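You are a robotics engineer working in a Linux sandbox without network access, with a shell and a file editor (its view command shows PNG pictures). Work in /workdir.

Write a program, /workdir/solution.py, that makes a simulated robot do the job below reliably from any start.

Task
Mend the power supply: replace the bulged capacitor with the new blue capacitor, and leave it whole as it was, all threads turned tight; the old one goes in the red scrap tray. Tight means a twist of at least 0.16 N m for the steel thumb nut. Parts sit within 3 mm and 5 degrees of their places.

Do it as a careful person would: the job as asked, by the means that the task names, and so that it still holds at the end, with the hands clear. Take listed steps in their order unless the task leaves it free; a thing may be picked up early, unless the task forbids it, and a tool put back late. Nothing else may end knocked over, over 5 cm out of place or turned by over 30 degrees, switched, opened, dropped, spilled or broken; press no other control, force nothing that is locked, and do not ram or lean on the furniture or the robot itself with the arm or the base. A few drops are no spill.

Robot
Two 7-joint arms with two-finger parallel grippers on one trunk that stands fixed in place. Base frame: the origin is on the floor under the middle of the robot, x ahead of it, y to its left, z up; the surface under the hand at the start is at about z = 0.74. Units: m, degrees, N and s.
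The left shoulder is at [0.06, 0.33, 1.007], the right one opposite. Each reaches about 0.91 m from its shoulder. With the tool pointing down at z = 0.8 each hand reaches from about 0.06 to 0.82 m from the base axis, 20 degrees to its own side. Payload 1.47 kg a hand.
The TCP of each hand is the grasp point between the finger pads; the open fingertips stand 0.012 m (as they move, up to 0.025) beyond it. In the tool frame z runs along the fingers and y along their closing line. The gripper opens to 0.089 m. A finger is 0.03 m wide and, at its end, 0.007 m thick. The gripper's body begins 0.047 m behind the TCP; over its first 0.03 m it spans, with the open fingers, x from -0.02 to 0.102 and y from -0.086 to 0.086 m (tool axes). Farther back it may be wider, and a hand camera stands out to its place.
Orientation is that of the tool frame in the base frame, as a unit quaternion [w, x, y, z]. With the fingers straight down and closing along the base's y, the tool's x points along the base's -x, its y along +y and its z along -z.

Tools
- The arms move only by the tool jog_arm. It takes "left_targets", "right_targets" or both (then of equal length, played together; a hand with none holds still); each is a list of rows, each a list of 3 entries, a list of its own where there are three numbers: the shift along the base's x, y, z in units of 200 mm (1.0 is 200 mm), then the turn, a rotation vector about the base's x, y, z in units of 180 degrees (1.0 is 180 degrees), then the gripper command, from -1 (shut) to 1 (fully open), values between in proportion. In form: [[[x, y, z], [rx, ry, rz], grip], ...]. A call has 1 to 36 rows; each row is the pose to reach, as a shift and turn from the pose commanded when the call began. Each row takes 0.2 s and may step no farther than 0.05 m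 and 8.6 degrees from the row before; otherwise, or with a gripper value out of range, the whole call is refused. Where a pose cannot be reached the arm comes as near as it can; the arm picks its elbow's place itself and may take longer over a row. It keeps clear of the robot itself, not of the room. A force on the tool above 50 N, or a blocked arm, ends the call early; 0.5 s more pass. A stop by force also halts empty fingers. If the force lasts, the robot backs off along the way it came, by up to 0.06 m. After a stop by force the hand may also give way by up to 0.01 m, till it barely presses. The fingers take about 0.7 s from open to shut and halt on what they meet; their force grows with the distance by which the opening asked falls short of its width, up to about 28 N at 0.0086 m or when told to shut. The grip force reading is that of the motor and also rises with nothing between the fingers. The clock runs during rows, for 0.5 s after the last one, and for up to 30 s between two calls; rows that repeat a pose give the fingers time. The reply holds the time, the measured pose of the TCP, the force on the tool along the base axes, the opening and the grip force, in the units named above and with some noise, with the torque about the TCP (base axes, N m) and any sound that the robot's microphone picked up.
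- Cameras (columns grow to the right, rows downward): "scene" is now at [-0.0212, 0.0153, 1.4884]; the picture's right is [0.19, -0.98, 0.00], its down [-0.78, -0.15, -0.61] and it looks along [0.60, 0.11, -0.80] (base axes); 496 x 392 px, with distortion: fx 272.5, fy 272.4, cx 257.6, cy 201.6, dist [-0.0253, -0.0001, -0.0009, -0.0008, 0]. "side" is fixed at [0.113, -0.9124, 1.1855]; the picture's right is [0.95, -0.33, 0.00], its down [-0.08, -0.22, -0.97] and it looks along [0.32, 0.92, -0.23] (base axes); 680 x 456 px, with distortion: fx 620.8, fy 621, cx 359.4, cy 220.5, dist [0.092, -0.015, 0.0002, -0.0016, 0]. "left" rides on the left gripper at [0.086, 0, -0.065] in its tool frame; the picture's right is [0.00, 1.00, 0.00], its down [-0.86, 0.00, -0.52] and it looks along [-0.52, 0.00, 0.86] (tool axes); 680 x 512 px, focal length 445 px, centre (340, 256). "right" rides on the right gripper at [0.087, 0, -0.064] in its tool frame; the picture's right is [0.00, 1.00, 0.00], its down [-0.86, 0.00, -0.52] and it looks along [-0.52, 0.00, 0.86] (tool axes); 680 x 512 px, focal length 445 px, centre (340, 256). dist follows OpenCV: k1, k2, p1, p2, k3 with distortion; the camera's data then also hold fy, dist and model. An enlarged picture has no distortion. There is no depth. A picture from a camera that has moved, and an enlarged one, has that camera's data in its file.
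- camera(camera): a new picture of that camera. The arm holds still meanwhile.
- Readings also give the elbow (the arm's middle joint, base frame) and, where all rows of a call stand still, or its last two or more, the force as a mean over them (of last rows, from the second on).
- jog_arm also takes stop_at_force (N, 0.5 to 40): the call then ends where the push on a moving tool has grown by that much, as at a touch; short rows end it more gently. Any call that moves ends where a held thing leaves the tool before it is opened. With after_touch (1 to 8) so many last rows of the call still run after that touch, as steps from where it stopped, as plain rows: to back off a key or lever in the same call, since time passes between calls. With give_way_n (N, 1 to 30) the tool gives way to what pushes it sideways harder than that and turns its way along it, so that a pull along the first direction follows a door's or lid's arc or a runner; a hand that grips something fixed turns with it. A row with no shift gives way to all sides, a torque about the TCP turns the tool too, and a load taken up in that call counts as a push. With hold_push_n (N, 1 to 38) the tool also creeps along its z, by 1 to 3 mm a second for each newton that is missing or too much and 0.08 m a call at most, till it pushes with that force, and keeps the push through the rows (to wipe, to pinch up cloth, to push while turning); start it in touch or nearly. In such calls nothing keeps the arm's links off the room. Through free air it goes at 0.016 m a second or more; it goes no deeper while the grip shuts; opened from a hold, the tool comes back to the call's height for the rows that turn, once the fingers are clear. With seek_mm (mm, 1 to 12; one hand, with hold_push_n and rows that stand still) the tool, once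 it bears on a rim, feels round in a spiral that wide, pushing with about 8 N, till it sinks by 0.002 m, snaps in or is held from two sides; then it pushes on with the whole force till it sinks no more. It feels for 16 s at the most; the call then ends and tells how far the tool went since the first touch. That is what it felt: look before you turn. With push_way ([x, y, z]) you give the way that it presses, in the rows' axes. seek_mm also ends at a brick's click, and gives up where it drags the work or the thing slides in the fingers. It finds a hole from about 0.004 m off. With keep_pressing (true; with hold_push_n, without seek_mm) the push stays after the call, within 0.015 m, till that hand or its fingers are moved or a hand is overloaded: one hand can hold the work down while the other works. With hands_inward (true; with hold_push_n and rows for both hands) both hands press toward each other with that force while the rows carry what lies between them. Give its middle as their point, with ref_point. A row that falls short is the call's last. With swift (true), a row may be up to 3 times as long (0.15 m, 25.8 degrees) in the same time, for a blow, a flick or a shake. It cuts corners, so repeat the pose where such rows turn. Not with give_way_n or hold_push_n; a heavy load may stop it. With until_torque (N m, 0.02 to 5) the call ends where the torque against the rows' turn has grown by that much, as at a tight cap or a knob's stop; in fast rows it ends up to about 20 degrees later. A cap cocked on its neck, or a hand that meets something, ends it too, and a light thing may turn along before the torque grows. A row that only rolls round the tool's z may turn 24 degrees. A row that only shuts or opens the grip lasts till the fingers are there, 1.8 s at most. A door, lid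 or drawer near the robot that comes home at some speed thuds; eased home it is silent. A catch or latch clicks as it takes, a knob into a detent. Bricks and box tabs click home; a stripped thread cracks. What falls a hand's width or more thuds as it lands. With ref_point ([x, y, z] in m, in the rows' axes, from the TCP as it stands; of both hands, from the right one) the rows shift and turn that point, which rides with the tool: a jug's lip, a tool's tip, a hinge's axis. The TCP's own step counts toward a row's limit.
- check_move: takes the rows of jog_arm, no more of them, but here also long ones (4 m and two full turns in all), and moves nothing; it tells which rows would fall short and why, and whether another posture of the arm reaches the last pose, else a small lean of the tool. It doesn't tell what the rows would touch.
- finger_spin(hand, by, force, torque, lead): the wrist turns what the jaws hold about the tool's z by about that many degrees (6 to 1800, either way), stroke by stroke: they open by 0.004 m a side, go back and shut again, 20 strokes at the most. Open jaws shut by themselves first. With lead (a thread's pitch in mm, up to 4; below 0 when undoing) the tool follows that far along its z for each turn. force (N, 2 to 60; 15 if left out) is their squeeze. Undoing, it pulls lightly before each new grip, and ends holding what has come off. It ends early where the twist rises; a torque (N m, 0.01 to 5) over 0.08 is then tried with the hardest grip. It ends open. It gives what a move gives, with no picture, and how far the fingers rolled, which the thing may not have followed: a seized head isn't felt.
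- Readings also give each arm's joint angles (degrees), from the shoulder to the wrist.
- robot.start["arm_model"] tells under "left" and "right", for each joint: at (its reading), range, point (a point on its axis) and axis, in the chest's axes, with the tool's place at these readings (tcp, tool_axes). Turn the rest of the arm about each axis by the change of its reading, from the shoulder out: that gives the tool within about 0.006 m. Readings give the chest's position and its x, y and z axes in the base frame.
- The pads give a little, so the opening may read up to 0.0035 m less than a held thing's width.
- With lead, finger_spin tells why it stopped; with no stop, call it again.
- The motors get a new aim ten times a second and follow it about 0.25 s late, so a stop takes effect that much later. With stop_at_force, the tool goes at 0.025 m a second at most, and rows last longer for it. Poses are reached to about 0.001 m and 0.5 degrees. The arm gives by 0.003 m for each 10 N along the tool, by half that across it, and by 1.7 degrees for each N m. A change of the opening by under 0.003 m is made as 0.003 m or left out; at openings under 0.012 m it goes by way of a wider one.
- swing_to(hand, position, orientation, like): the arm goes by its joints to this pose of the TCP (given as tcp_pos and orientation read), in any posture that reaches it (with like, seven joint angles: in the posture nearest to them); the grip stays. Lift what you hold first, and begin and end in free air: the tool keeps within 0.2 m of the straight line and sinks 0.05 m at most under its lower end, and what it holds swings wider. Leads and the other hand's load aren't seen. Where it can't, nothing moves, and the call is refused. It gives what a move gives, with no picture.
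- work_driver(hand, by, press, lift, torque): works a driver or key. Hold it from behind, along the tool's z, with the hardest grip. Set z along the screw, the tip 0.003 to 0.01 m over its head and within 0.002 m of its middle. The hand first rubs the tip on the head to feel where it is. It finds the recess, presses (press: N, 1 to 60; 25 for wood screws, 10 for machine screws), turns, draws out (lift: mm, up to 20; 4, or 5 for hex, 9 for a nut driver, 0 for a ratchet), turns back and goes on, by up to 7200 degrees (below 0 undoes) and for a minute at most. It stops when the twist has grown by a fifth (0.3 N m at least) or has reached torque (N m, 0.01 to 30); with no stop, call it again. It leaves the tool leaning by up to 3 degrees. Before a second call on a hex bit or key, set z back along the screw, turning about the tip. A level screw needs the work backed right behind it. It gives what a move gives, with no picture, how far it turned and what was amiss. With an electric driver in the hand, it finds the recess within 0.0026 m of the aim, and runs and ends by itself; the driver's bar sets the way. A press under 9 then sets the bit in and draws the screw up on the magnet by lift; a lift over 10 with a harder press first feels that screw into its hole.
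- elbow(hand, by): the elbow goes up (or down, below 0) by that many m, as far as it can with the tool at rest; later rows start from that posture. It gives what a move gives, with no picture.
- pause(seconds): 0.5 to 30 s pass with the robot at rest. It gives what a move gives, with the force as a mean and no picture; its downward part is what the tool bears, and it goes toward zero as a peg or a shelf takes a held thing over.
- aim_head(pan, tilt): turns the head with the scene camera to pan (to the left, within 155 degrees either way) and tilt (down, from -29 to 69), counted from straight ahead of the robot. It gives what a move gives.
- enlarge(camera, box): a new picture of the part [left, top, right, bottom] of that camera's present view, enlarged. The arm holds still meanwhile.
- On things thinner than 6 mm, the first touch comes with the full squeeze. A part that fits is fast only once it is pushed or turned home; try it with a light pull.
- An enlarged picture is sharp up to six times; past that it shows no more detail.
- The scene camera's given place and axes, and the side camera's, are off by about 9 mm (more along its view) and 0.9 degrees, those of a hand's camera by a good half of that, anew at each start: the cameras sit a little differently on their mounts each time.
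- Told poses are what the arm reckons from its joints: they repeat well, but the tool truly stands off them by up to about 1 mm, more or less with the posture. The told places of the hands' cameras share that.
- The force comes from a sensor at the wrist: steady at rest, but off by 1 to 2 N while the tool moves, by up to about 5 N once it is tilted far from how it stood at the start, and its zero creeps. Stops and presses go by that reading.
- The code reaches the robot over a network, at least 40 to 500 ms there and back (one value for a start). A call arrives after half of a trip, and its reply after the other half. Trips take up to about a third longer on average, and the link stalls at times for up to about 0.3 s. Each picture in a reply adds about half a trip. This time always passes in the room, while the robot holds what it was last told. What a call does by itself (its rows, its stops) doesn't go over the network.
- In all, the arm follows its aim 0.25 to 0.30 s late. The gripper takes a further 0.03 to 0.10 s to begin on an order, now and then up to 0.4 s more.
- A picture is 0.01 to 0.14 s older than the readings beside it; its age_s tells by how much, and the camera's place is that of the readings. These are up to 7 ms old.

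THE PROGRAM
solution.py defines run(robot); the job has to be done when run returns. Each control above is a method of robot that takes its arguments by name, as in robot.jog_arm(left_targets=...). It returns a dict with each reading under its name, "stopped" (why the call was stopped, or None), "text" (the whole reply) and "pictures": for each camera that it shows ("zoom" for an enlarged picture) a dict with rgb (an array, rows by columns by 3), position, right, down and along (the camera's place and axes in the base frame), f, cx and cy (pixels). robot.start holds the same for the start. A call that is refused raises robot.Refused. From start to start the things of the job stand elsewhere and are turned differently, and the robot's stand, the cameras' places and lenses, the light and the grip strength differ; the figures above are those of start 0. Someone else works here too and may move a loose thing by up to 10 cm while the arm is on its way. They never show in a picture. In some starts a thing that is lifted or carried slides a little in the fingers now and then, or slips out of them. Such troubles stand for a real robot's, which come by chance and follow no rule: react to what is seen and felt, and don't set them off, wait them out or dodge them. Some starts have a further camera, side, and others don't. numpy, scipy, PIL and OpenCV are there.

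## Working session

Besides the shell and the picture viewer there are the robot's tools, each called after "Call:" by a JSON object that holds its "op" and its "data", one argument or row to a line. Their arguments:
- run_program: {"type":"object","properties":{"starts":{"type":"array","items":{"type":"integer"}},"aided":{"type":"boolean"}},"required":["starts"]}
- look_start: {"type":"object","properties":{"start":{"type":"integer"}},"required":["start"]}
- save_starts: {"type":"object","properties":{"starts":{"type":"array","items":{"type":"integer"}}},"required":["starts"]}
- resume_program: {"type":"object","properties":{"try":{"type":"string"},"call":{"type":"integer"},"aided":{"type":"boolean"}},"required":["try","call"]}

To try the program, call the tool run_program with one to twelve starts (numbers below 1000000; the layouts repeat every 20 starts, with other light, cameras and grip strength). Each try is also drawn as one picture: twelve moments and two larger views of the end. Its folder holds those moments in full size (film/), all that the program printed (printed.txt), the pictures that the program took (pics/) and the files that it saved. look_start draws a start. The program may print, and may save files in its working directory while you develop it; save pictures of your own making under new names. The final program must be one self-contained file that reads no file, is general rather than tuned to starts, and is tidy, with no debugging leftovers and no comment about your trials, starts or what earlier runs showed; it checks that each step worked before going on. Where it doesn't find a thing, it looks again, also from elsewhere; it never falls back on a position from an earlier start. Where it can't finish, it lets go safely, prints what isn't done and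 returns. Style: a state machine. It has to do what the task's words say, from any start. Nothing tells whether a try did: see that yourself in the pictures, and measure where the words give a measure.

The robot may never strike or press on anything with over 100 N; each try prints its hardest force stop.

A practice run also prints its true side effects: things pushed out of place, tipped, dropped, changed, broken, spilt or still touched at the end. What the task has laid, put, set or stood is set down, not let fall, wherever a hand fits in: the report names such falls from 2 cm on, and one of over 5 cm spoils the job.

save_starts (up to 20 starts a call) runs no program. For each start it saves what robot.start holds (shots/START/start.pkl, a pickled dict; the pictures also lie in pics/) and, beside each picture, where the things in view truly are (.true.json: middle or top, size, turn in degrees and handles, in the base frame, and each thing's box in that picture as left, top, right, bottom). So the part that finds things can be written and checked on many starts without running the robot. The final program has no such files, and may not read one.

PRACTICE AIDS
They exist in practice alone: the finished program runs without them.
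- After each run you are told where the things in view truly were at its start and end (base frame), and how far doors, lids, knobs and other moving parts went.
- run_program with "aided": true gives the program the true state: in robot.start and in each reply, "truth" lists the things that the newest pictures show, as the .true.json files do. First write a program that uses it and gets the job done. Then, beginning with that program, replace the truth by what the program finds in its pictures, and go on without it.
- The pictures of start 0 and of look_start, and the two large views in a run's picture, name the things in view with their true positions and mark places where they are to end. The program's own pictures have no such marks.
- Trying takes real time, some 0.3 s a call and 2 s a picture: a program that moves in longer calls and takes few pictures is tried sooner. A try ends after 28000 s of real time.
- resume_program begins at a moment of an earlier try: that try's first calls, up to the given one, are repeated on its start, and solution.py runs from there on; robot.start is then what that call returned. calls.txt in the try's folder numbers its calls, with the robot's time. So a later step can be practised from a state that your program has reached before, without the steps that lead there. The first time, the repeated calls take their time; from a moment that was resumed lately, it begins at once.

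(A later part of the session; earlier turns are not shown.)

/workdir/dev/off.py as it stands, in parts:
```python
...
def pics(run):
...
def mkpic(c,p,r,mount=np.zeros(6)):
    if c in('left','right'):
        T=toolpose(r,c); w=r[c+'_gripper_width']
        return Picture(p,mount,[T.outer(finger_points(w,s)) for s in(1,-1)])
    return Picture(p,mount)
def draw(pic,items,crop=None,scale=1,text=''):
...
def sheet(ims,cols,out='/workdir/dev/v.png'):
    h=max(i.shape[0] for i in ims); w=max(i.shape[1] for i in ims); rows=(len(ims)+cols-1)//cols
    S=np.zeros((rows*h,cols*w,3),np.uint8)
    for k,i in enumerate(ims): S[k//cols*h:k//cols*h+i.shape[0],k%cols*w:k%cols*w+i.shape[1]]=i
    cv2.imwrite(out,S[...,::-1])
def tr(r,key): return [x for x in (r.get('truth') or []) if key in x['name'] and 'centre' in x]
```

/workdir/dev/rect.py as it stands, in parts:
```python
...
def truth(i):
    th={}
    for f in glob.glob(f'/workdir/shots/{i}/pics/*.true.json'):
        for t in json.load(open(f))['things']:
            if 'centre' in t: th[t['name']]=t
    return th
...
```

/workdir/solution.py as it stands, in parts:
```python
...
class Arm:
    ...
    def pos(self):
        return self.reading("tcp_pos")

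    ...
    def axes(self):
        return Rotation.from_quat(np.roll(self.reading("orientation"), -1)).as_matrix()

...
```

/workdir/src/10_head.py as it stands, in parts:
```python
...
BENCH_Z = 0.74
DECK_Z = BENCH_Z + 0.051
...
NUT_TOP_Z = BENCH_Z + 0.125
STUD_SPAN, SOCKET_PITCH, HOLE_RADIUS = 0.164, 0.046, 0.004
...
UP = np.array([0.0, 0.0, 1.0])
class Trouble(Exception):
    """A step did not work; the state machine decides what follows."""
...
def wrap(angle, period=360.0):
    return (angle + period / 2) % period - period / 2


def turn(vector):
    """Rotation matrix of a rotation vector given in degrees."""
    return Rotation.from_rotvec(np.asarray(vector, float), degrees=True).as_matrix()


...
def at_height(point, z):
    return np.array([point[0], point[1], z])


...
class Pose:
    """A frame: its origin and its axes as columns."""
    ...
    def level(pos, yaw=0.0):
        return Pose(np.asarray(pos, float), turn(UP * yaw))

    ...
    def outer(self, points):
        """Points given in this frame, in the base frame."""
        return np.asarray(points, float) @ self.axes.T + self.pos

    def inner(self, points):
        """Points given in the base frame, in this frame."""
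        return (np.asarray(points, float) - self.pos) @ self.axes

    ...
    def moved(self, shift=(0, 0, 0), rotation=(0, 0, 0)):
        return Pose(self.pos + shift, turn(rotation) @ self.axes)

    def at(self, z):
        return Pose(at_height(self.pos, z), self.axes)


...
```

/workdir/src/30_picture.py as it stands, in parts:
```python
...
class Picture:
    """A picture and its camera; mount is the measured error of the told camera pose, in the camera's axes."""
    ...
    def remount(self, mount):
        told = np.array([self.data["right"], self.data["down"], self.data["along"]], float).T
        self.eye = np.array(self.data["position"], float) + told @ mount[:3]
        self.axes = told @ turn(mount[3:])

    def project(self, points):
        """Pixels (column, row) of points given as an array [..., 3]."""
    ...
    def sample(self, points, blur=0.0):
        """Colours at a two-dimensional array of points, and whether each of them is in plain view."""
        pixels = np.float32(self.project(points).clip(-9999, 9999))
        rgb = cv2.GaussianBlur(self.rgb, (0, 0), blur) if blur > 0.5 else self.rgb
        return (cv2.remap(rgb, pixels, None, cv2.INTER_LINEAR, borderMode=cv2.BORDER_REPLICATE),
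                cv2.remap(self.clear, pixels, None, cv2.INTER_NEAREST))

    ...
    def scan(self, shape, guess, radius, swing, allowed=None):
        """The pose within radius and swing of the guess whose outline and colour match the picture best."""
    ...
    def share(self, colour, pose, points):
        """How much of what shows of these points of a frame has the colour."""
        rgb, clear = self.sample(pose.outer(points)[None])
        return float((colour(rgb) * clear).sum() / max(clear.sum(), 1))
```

View /workdir/dev/v.png

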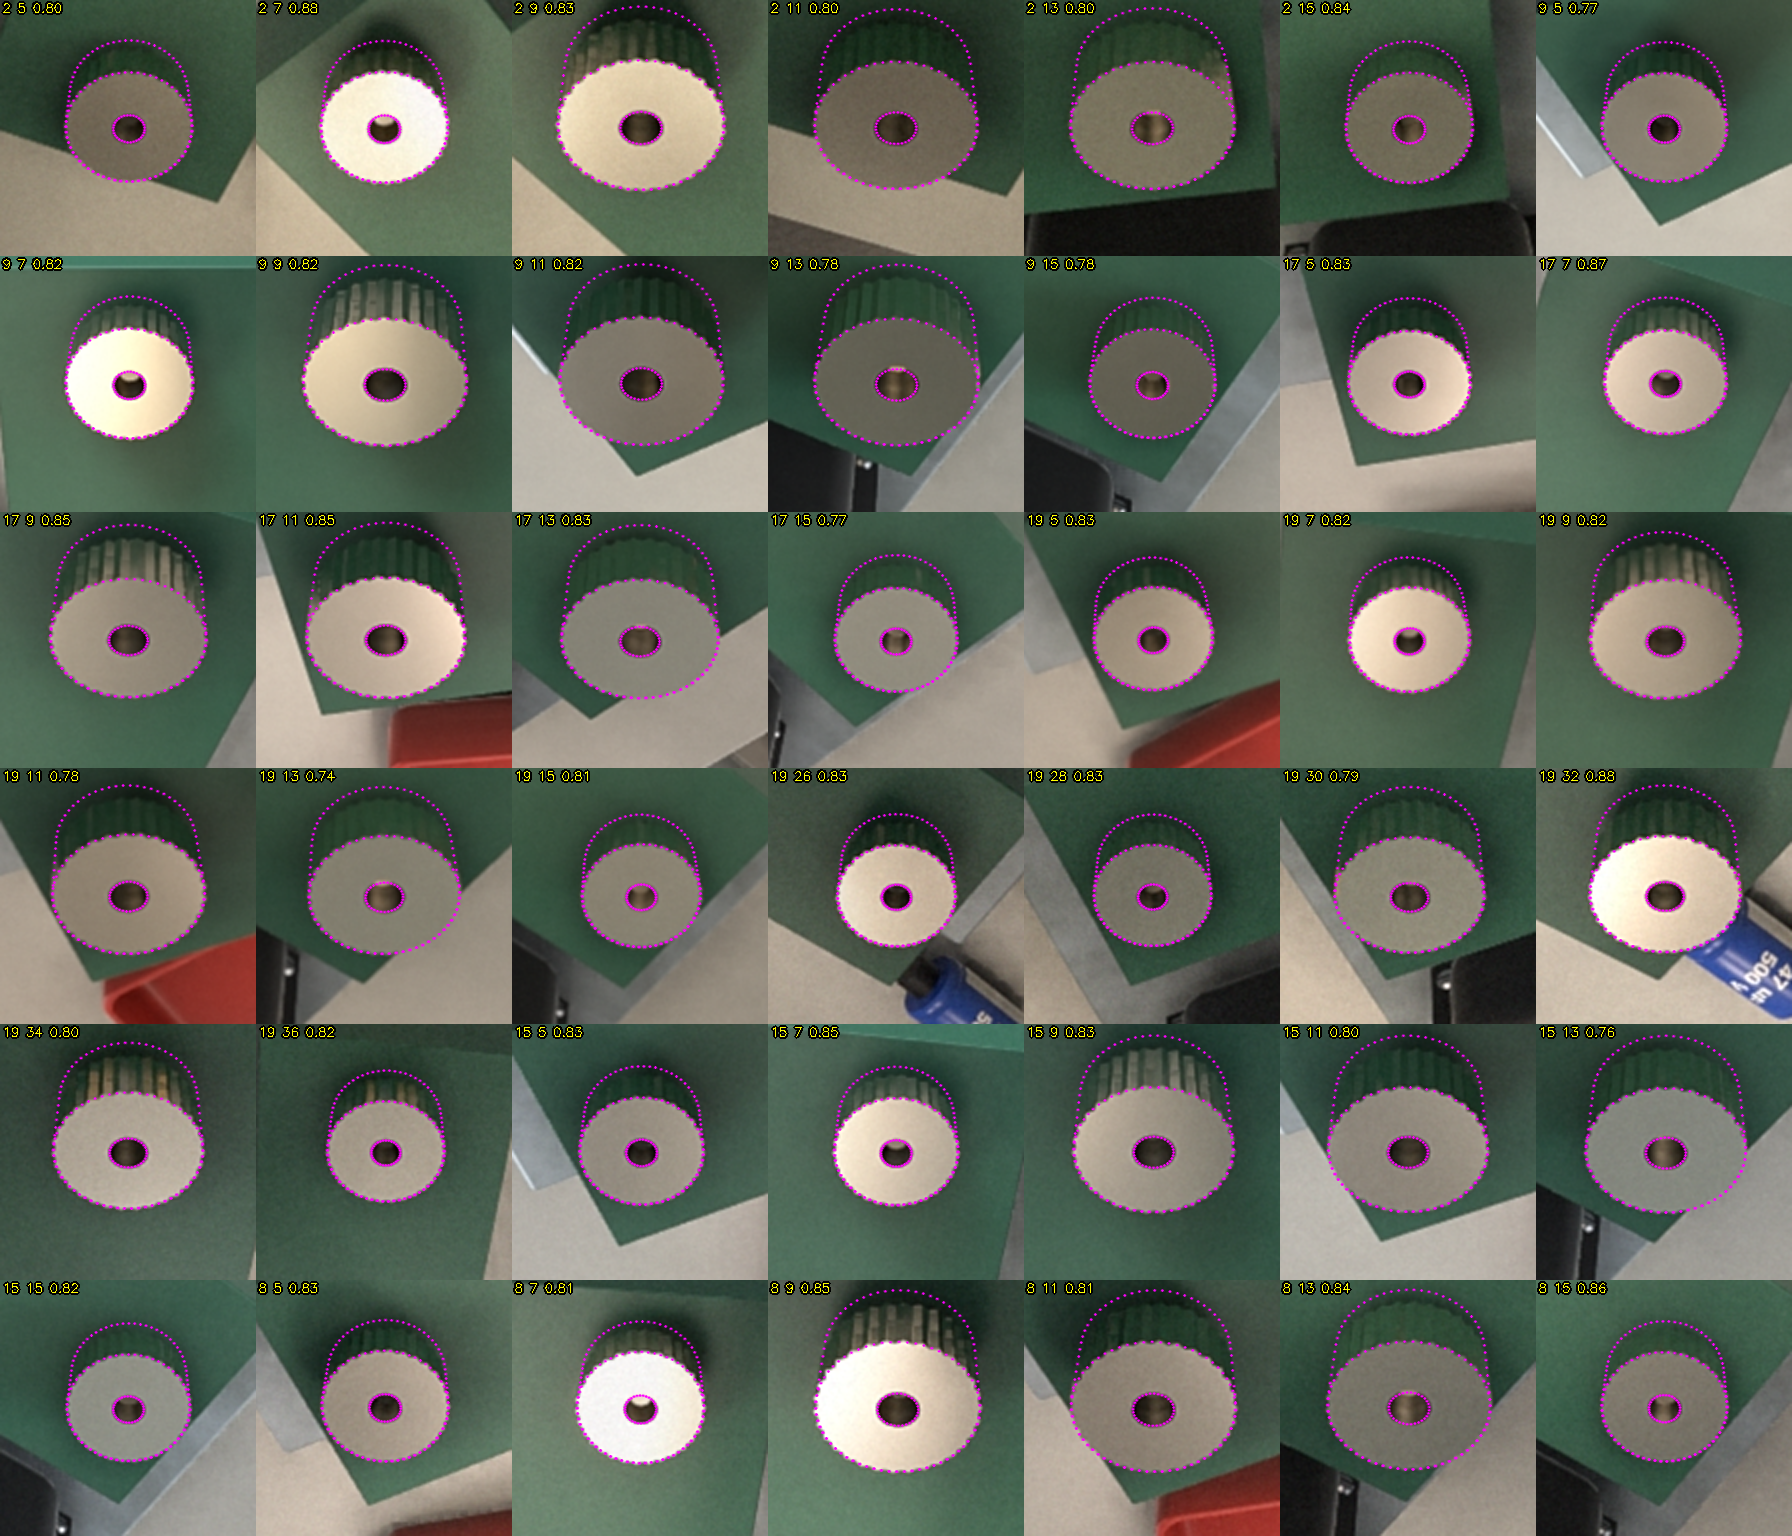

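```bash
cd /workdir && cat > src/40_calib.py <<'EOF'


def stud_places(supply, z):
    return supply.at(z).outer([[-STUD_SPAN / 2, 0, 0], [STUD_SPAN / 2, 0, 0]])


def adjust_mount(pictures, supply):
    """Find the error of a hand camera's told pose, and the supply's frame, from the nuts in several pictures."""
    mount = np.zeros(6)
    for radius in (0.025, 0.004):
        marks = []
        for picture in pictures:
            picture.remount(mount)
            for index, place in enumerate(stud_places(supply, NUT_TOP_Z)):
                if picture.sample(place[None, None])[1].all():
                    nut = picture.fit(NUT, picture.scan(NUT, Pose.level(place), radius, 0), free_height=True)
                    if nut.support > 0.6 and nut.seen > 0.7:
                        marks.append((picture, index, picture.project(nut.pose.pos)))
        if len(marks) < len(pictures):
            raise Trouble("the nuts did not show in enough pictures")

        def unpack(values):
            return values[:6] * ([0.001] * 3 + [1] * 3), supply.moved([values[6] / 1000, values[7] / 1000, 0], UP * values[8])

        def misfit(values):
            trial_mount, trial_supply = unpack(values)
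            errors = [values[:3] / 15, values[3:6] / 2]
            for picture, index, pixel in marks:
                picture.remount(trial_mount)
                errors.append(picture.project(stud_places(trial_supply, NUT_TOP_Z)[index]) - pixel)
            return np.concatenate(errors)

        result = least_squares(misfit, least_squares(misfit, np.zeros(9), loss="soft_l1").x, loss="cauchy")
        mount, supply = unpack(result.x)
    return mount, supply, result
EOF
cat > dev/t2.py <<'EOF'
from off import *
M={}
for s in (2,9,17,19,15,8):
    P=pics(f'/workdir/runs/013_start{s}')
    cov=tr(P[0][3],'cover')[0]; S0=Pose.level(at_height(cov['centre'],DECK_Z),cov['yaw'])
    for side in('left','right'):
        pp=[mkpic(c,p,r) for n,c,p,r in P if c==side]
        t0=time.time()
        m,S,res=adjust_mount(pp,S0.moved([0.005,-0.004,0],UP*2)); M[s,side]=m
        cov_=np.linalg.inv(res.jac.T@res.jac)*0.3**2
        zs=[]
        for pic in pp[:7]:
            pic.remount(m)
            for pl in stud_places(S,NUT_TOP_Z):
                if pic.sample(pl[None,None])[1].all():
                    f=pic.fit(NUT,Pose.level(pl),free_height=True); zs.append(f.pose.pos[2]-NUT_TOP_Z)
        print(s,side,(m*[1000,1000,1000,1,1,1]).round(2),'S',((S.pos-S0.pos)[:2]*1000).round(2),round(S.yaw-S0.yaw,2),'rms',round(np.sqrt(np.mean(res.fun[6:]**2)),2),len(res.fun)//2-3,'z',round(np.median(zs)*1000,2),'sd',np.sqrt(np.diag(cov_)).round(2),round(time.time()-t0,1))
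        print('     ',res.fun[6:].round(1))
pickle.dump(M,open('/workdir/dev/mounts013.pkl','wb'))
EOF
cd dev && python3 t2.py
```

```text
2 left [-0.21  0.93  5.82 -0.04  0.01  0.3 ] S [-1.23  0.85] 0.05 rms 0.21 8 z -1.59 sd [0.46 0.17 0.24 0.06 0.18 0.15 0.19 0.19 0.19] 0.8
      [ 0.5 -0.2 -0.1 -0.4 -0.2  0.  -0.1 -0.   0.3  0.1 -0.4  0.2  0.   0.1  0.   0. ]Traceback (most recent call last):
  File "/workdir/dev/t2.py", line 9, in <module>
    m,S,res=adjust_mount(pp,S0.moved([0.005,-0.004,0],UP*2)); M[s,side]=m
            ~~~~~~~~~~~~^^^^^^^^^^^^^^^^^^^^^^^^^^^^^^^^^^^^
  File "sol", line 369, in adjust_mount
off.Trouble: the nuts did not show in enough pictures
```

```bash
cd /workdir && sed -i 's/if len(marks) < len(pictures):/if len(marks) < 6:/' src/40_calib.py && cd dev && python3 t2.py
```

```text
2 left [-0.21  0.93  5.82 -0.04  0.01  0.3 ] S [-1.23  0.85] 0.05 rms 0.21 8 z -1.59 sd [0.46 0.17 0.24 0.06 0.18 0.15 0.19 0.19 0.19] 0.8
      [ 0.5 -0.2 -0.1 -0.4 -0.2  0.  -0.1 -0.   0.3  0.1 -0.4  0.2  0.   0.1  0.   0. ]
2 right [ 5.7  -3.7   3.35 -0.04  0.11 -0.42] S [ 0.46 -0.76] -0.0 rms 0.24 8 z -1.85 sd [0.58 0.19 0.33 0.06 0.21 0.24 0.32 0.31 0.32] 0.8
      [-0.3 -0.3 -0.1  0.1 -0.   0.  -0.3  0.1  0.2 -0.5  0.1  0.4  0.3 -0.   0.1  0.1]
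9 left [ 3.76  0.08  5.36  0.09 -0.09  0.05] S [0.59 0.07] -0.08 rms 0.28 10 z -2.03 sd [0.19 0.13 0.24 0.05 0.07 0.08 0.09 0.05 0.07] 0.9
      [-0.4  0.6  0.2  0.3 -0.2  0.  -0.1 -0.2  0.4  0.1 -0.2 -0.1 -0.5 -0.2  0.3 -0.4  0.2 -0.1  0.2  0.1]
9 right [-3.06  0.85 -5.47 -0.21  0.11 -0.3 ] S [-0.55 -0.38] 0.11 rms 0.16 10 z -2.05 sd [0.29 0.16 0.24 0.05 0.1  0.08 0.14 0.05 0.11] 0.8
      [-0.1 -0.2  0.2  0.3 -0.   0.   0.   0.3 -0.1 -0.2  0.1  0.2  0.2  0.2 -0.1 -0.1 -0.  -0.2 -0.1 -0.3]
17 left [ 1.61 -5.52 -0.47  0.11  0.02 -0.08] S [1.07 0.18] 0.23 rms 0.33 9 z -1.41 sd [0.43 0.16 0.24 0.06 0.15 0.14 0.25 0.05 0.18] 0.8
      [-0.1  0.4 -0.2  0.   0.  -0.2  0.3  0.  -0.1 -0.3 -0.   0.3  0.  -1.2 -0.  -0.   0.   0.3]
17 right [ 4.71 -0.75  3.02  0.31 -0.35  0.09] S [-0.39  0.27] -0.17 rms 0.22 9 z -1.61 sd [0.44 0.15 0.23 0.05 0.17 0.14 0.26 0.05 0.19] 0.8
      [-0.2  0.1  0.3  0.4  0.1 -0.  -0.2  0.1  0.2 -0.2 -0.1 -0.2 -0.3 -0.4  0.1  0.2 -0.  -0.1]
19 left [-5.73 -0.07 -5.39 -0.31 -0.02 -0.47] S [1.22 0.47] -0.04 rms 0.28 10 z -1.43 sd [0.28 0.15 0.23 0.05 0.1  0.07 0.07 0.05 0.05] 0.8
      [ 0.  -0.  -0.   0.4  0.1 -0.   0.7 -0.1 -0.4  0.2 -0.2 -0.2  0.4 -0.3 -0.2 -0.1 -0.1  0.3 -0.1 -0.2]
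19 right [-0.14 -2.45 -6.23  0.36  0.36  0.28] S [-0.93  0.41] 0.11 rms 0.34 9 z -1.67 sd [0.53 0.17 0.29 0.06 0.19 0.15 0.28 0.06 0.2 ] 0.9
      [ 0.1  0.4 -0.6  0.4  0.7 -0.5 -0.1 -0.1 -0.5  0.3  0.1 -0.2  0.2 -0.1 -0.1  0.2  0.1 -0.4]
15 left [-0.75  0.28  1.94  0.18  0.45  0.38] S [ 0.65 -0.4 ] 0.19 rms 0.39 9 z -1.57 sd [0.47 0.15 0.25 0.05 0.17 0.14 0.26 0.06 0.19] 0.9
      [-0.1  0.4  0.   0.1 -0.  -0.1 -0.3 -0.1  1.4 -0.4 -0.2  0.2  0.1  0.3  0.  -0.3  0.  -0. ]
15 right [ 3.61 -3.19 -7.71 -0.19 -0.1  -0.46] S [-0.    1.08] -0.02 rms 0.28 9 z -1.87 sd [0.51 0.17 0.26 0.05 0.17 0.14 0.26 0.05 0.19] 0.9
      [ 0.   0.2 -0.1 -0.3  0.1 -0.5  0.5  0.3 -0.8  0.2 -0.   0.   0.1  0.1 -0.   0.  -0.  -0. ]
8 left [ 1.51  2.13  6.02 -0.23  0.47 -0.06] S [1.06 0.96] 0.11 rms 0.26 10 z -1.51 sd [0.2  0.14 0.21 0.05 0.08 0.06 0.07 0.04 0.05] 0.9
      [-0.6  0.1 -0.2 -0.  -0.2  0.1  0.3  0.1  0.1  0.3 -0.2 -0.6  0.   0.2  0.2 -0.1  0.4  0.1  0.1 -0.2]
8 right [ 2.25  1.85  7.54 -0.22 -0.26 -0.34] S [-0.42 -0.03] 0.22 rms 0.23 9 z -1.49 sd [0.41 0.14 0.22 0.05 0.16 0.13 0.26 0.04 0.18] 0.9
      [-0.3  0.2  0.   0.   0.2 -0.2  0.2  0.1 -0.4 -0.2  0.1  0.2  0.1  0.3 -0.1 -0.4  0.1 -0.2]
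```

```bash
cd /workdir && cat > src/45_find.py <<'EOF'


def bench_edge(picture, supply, outward, across):
    """How far the bench goes on from the supply's middle: the first step in colour that runs right across."""
    distances = np.arange(0.16, 0.6, 0.003)
    line = np.cross(UP, outward)
    rgb, clear = picture.sample(at_height(supply.pos, BENCH_Z) + distances[:, None, None] * outward
                                + np.linspace(*across, 40)[:, None] * line)
    steps = np.linalg.norm(np.log(rgb[4:] + 8) - np.log(rgb[:-4] + 8), axis=2) + (1 - clear[4:])
    crossing = np.quantile(steps, 0.35, axis=1)
    first = int(np.argmax(crossing > min(0.2, crossing.max() / 2)))
    return distances[2 + first + int(crossing[first:first + 5].argmax())]


LYING = turn([0, 90, 0])
EOF
cat > dev/t3.py <<'EOF'
from off import *
from rect import truth
ims=[]
def cases():
    for s in (2,9,17,19,15,8):
        n,c,p,r=pics(f'/workdir/runs/013_start{s}')[0]; yield s,p
    for s in range(20):
        yield s,pickle.load(open(f'/workdir/shots/{s}/start.pkl','rb'))['pictures']['scene']
for s,p in cases():
    T=truth(s); pic=Picture(p); t0=time.time(); items=[]; txt=f'{s}'
    def find(shape,guess,radius,key,allowed=None):
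        global txt
        a=pic.scan(shape,guess,radius,180,allowed); a=pic.scan(shape,a,0.03,180 if shape is LYING_CAP else 15); f=pic.fit(shape,a,(2,1.5)); items.append((shape,f.pose))
        cen=f.pose.outer(shape.solids[0].mean(0))
        sh=pic.share(shape.colour,f.pose,shape.solids[0]*0.5+shape.solids[0].mean(0)*.5)
        e=((cen-T[key]['centre'])[:2]*1000).round(0) if key in T else None
        txt+=f' | {key.split()[-1]} {e} {wrap(f.pose.yaw-T[key]["yaw"],min(shape.period,180)) if key in T else 0:.0f} s{f.support:.2f} c{sh:.2f}'
        return f.pose
    C=find(COVER,Pose.level([0.5,0,0.851]),0.4,'green capacitor cover')
    S=Pose.level(C.pos,C.yaw+180*(C.axes[:,1]@C.pos<0))
    def off(P):
        q=S.inner(P); return ((np.abs(q[...,0])>0.14)|(q[...,1]<-0.05))&(q[...,1]<0.2)
    find(TRAY,Pose.level(at_height(S.outer([0,-.1,0]),0.768)),0.4,'red scrap tray',off)
    find(BLOCK,Pose.level(at_height(S.outer([0,-.1,0]),0.758)),0.4,'small plywood block',off)
    find(LYING_CAP,Pose(at_height(S.outer([0,-.1,0]),0.7535),LYING),0.4,'blue capacitor',off)
    fr=bench_edge(pic,S,-S.axes[:,1],(-0.1,0.4)); le=bench_edge(pic,S,-S.axes[:,0],(-0.15,0.2))
    print(txt,f'front {fr:.3f} left {le:.3f}',round(time.time()-t0,1))
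    ims.append(draw(pic,items,(S.outer([0.03,-.05,-.1]),80),2,str(s)))
sheet(ims[:20],5)
EOF
cd dev && python3 t3.py
```

```text
2 | cover [-1.  1.] 1 s0.89 c0.77 | tray [-2.  2.] -1 s0.93 c1.00 | block None 0 s0.90 c1.00 | capacitor [142. 165.] -35 s0.84 c0.00 front 0.301 left 0.235 5.9
9 | cover [ 1. 21.] 0 s0.88 c0.75 | tray [-3. 19.] 0 s0.92 c1.00 | block [ 3. 19.] -1 s0.94 c1.00 | capacitor [-2. 28.] 2 s0.87 c0.19 front 0.304 left 0.232 6.5
17 | cover [ 8. 10.] -1 s0.87 c0.75 | tray [ 4. 10.] -0 s0.85 c1.00 | block [7. 7.] -1 s0.99 c1.00 | capacitor [-6. 12.] 1 s1.00 c0.10 front 0.304 left 0.235 5.2
19 | cover [29. 14.] 0 s0.82 c0.75 | tray [23. 17.] 0 s0.99 c1.00 | block [31. 11.] 1 s0.98 c1.00 | capacitor [25.  2.] 2 s1.00 c0.28 front 0.310 left 0.241 4.3
15 | cover [ 9. -4.] -1 s0.88 c0.75 | tray [ 9. -4.] -1 s0.85 c1.00 | block [ 8. -5.] -1 s1.00 c1.00 | capacitor [  4. -11.] -2 s0.94 c0.34 front 0.301 left 0.229 6.5
8 | cover [-2.  4.] 0 s0.96 c0.75 | tray [-4.  3.] 0 s0.91 c1.00 | block [-0.  3.] -0 s1.00 c1.00 | capacitor [ 4. -6.] 2 s0.98 c0.22 front 0.301 left 0.229 4.1
0 | cover [ 5. -4.] -1 s0.92 c0.75 | tray [ 4. -2.] -2 s0.89 c1.00 | block [ 3. -6.] -1 s0.98 c1.00 | capacitor [-7.  3.] -2 s0.85 c0.25 front 0.304 left 0.232 6.8
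1 | cover [-12.   3.] 1 s0.95 c0.75 | tray [-15.   0.] 1 s0.93 c1.00 | block [-9.  1.] 1 s1.00 c1.00 | capacitor [-18.   9.] -1 s1.00 c0.12 front 0.307 left 0.229 6.5
2 | cover [-1.  1.] 1 s0.90 c0.75 | tray [-2.  1.] -0 s0.90 c1.00 | block None 0 s0.93 c1.00 | capacitor [142. 166.] -35 s0.87 c0.00 front 0.301 left 0.235 6.0
3 | cover [12. -6.] -0 s0.96 c0.75 | tray [ 8. -4.] -1 s0.96 c1.00 | block [ 11. -10.] -2 s1.00 c1.00 | capacitor [  1. -12.] -3 s1.00 c0.49 front 0.307 left 0.232 4.2
4 | cover [5. 1.] 1 s0.94 c0.75 | tray [ 2. -3.] 1 s0.92 c1.00 | block [11. -1.] -1 s0.99 c1.00 | capacitor [ 11. -12.] 4 s1.00 c0.29 front 0.301 left 0.229 3.9
5 | cover [-12. -14.] -0 s0.90 c0.75 | tray [ -7. -14.] -0 s0.70 c1.00 | block [-10.  -9.] -2 s0.76 c0.77 | capacitor [ -9. -18.] -1 s0.94 c0.20 front 0.292 left 0.229 4.0
6 | cover [-11.  10.] -0 s0.93 c0.75 | tray [-13.  10.] 0 s0.78 c1.00 | block [-11.  10.] -0 s0.99 c1.00 | capacitor [-23.   7.] -0 s1.00 c0.23 front 0.301 left 0.232 5.7
7 | cover [-7.  7.] -0 s0.90 c0.75 | tray [-5.  5.] -0 s0.72 c1.00 | block [-8.  9.] -1 s0.89 c1.00 | capacitor [-9. -3.] 0 s1.00 c0.88 front 0.295 left 0.232 7.5
8 | cover [-2.  5.] -0 s0.93 c0.75 | tray [-4.  3.] 0 s0.88 c1.00 | block [-0.  3.] -0 s1.00 c1.00 | capacitor [ 4. -6.] 1 s0.98 c0.26 front 0.304 left 0.229 4.0
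9 | cover [ 1. 21.] 0 s0.86 c0.75 | tray [-3. 19.] 0 s0.92 c1.00 | block [ 3. 19.] -1 s0.96 c1.00 | capacitor [-1. 28.] 0 s0.77 c0.33 front 0.304 left 0.232 6.8
10 | cover [8. 4.] 1 s0.94 c0.75 | tray [5. 2.] 1 s0.95 c1.00 | block [11.  1.] 1 s1.00 c1.00 | capacitor [17.  9.] -9 s0.89 c0.02 front 0.304 left 0.235 6.7
11 | cover [13.  5.] -1 s0.88 c0.75 | tray [13.  9.] -1 s0.93 c1.00 | block [10.  4.] -2 s0.98 c1.00 | capacitor [-21.  -3.] -39 s0.83 c0.04 front 0.304 left 0.238 5.5
12 | cover [ -4. -13.] 1 s0.88 c0.75 | tray [ -5. -14.] 0 s0.94 c1.00 | block None 0 s0.96 c1.00 | capacitor [  3. -26.] 5 s0.97 c0.27 front 0.307 left 0.241 4.0
13 | cover [-2. 18.] 1 s0.90 c0.75 | tray [-6. 17.] 1 s0.83 c1.00 | block [ 0. 19.] 1 s1.00 c1.00 | capacitor [ 5. 26.] 2 s0.97 c0.23 front 0.301 left 0.235 8.2
14 | cover [-17.  12.] -1 s0.78 c0.75 | tray [-8.  5.] -3 s0.67 c1.00 | block [-15.  16.] -0 s0.97 c1.00 | capacitor [-11.   0.] 1 s0.99 c0.58 front 0.289 left 0.223 6.9
15 | cover [ 9. -4.] -1 s0.89 c0.75 | tray [ 9. -4.] -1 s0.88 c1.00 | block [ 8. -5.] -1 s0.99 c1.00 | capacitor [16. -2.] -5 s0.95 c0.49 front 0.301 left 0.229 7.1
16 | cover [11.  6.] -1 s0.92 c0.75 | tray [12.  8.] -1 s0.92 c1.00 | block [10.  8.] -2 s0.99 c1.00 | capacitor [21. 16.] -12 s0.96 c0.00 front 0.301 left 0.232 4.9
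17 | cover [ 9. 11.] -1 s0.83 c0.75 | tray [ 4. 10.] -1 s0.85 c1.00 | block [7. 7.] -0 s0.96 c1.00 | capacitor [-6. 13.] 1 s0.99 c0.13 front 0.304 left 0.235 5.3
18 | cover [3. 2.] -1 s0.88 c0.75 | tray [-0.  5.] 0 s0.91 c1.00 | block [-1.  1.] -1 s0.99 c1.00 | capacitor [-15.   4.] -1 s1.00 c0.14 front 0.304 left 0.238 7.4
19 | cover [29. 14.] 0 s0.80 c0.75 | tray [23. 17.] 0 s0.98 c1.00 | block [30. 11.] 0 s0.91 c1.00 | capacitor [25.  2.] 2 s1.00 c0.34 front 0.310 left 0.241 4.6
```

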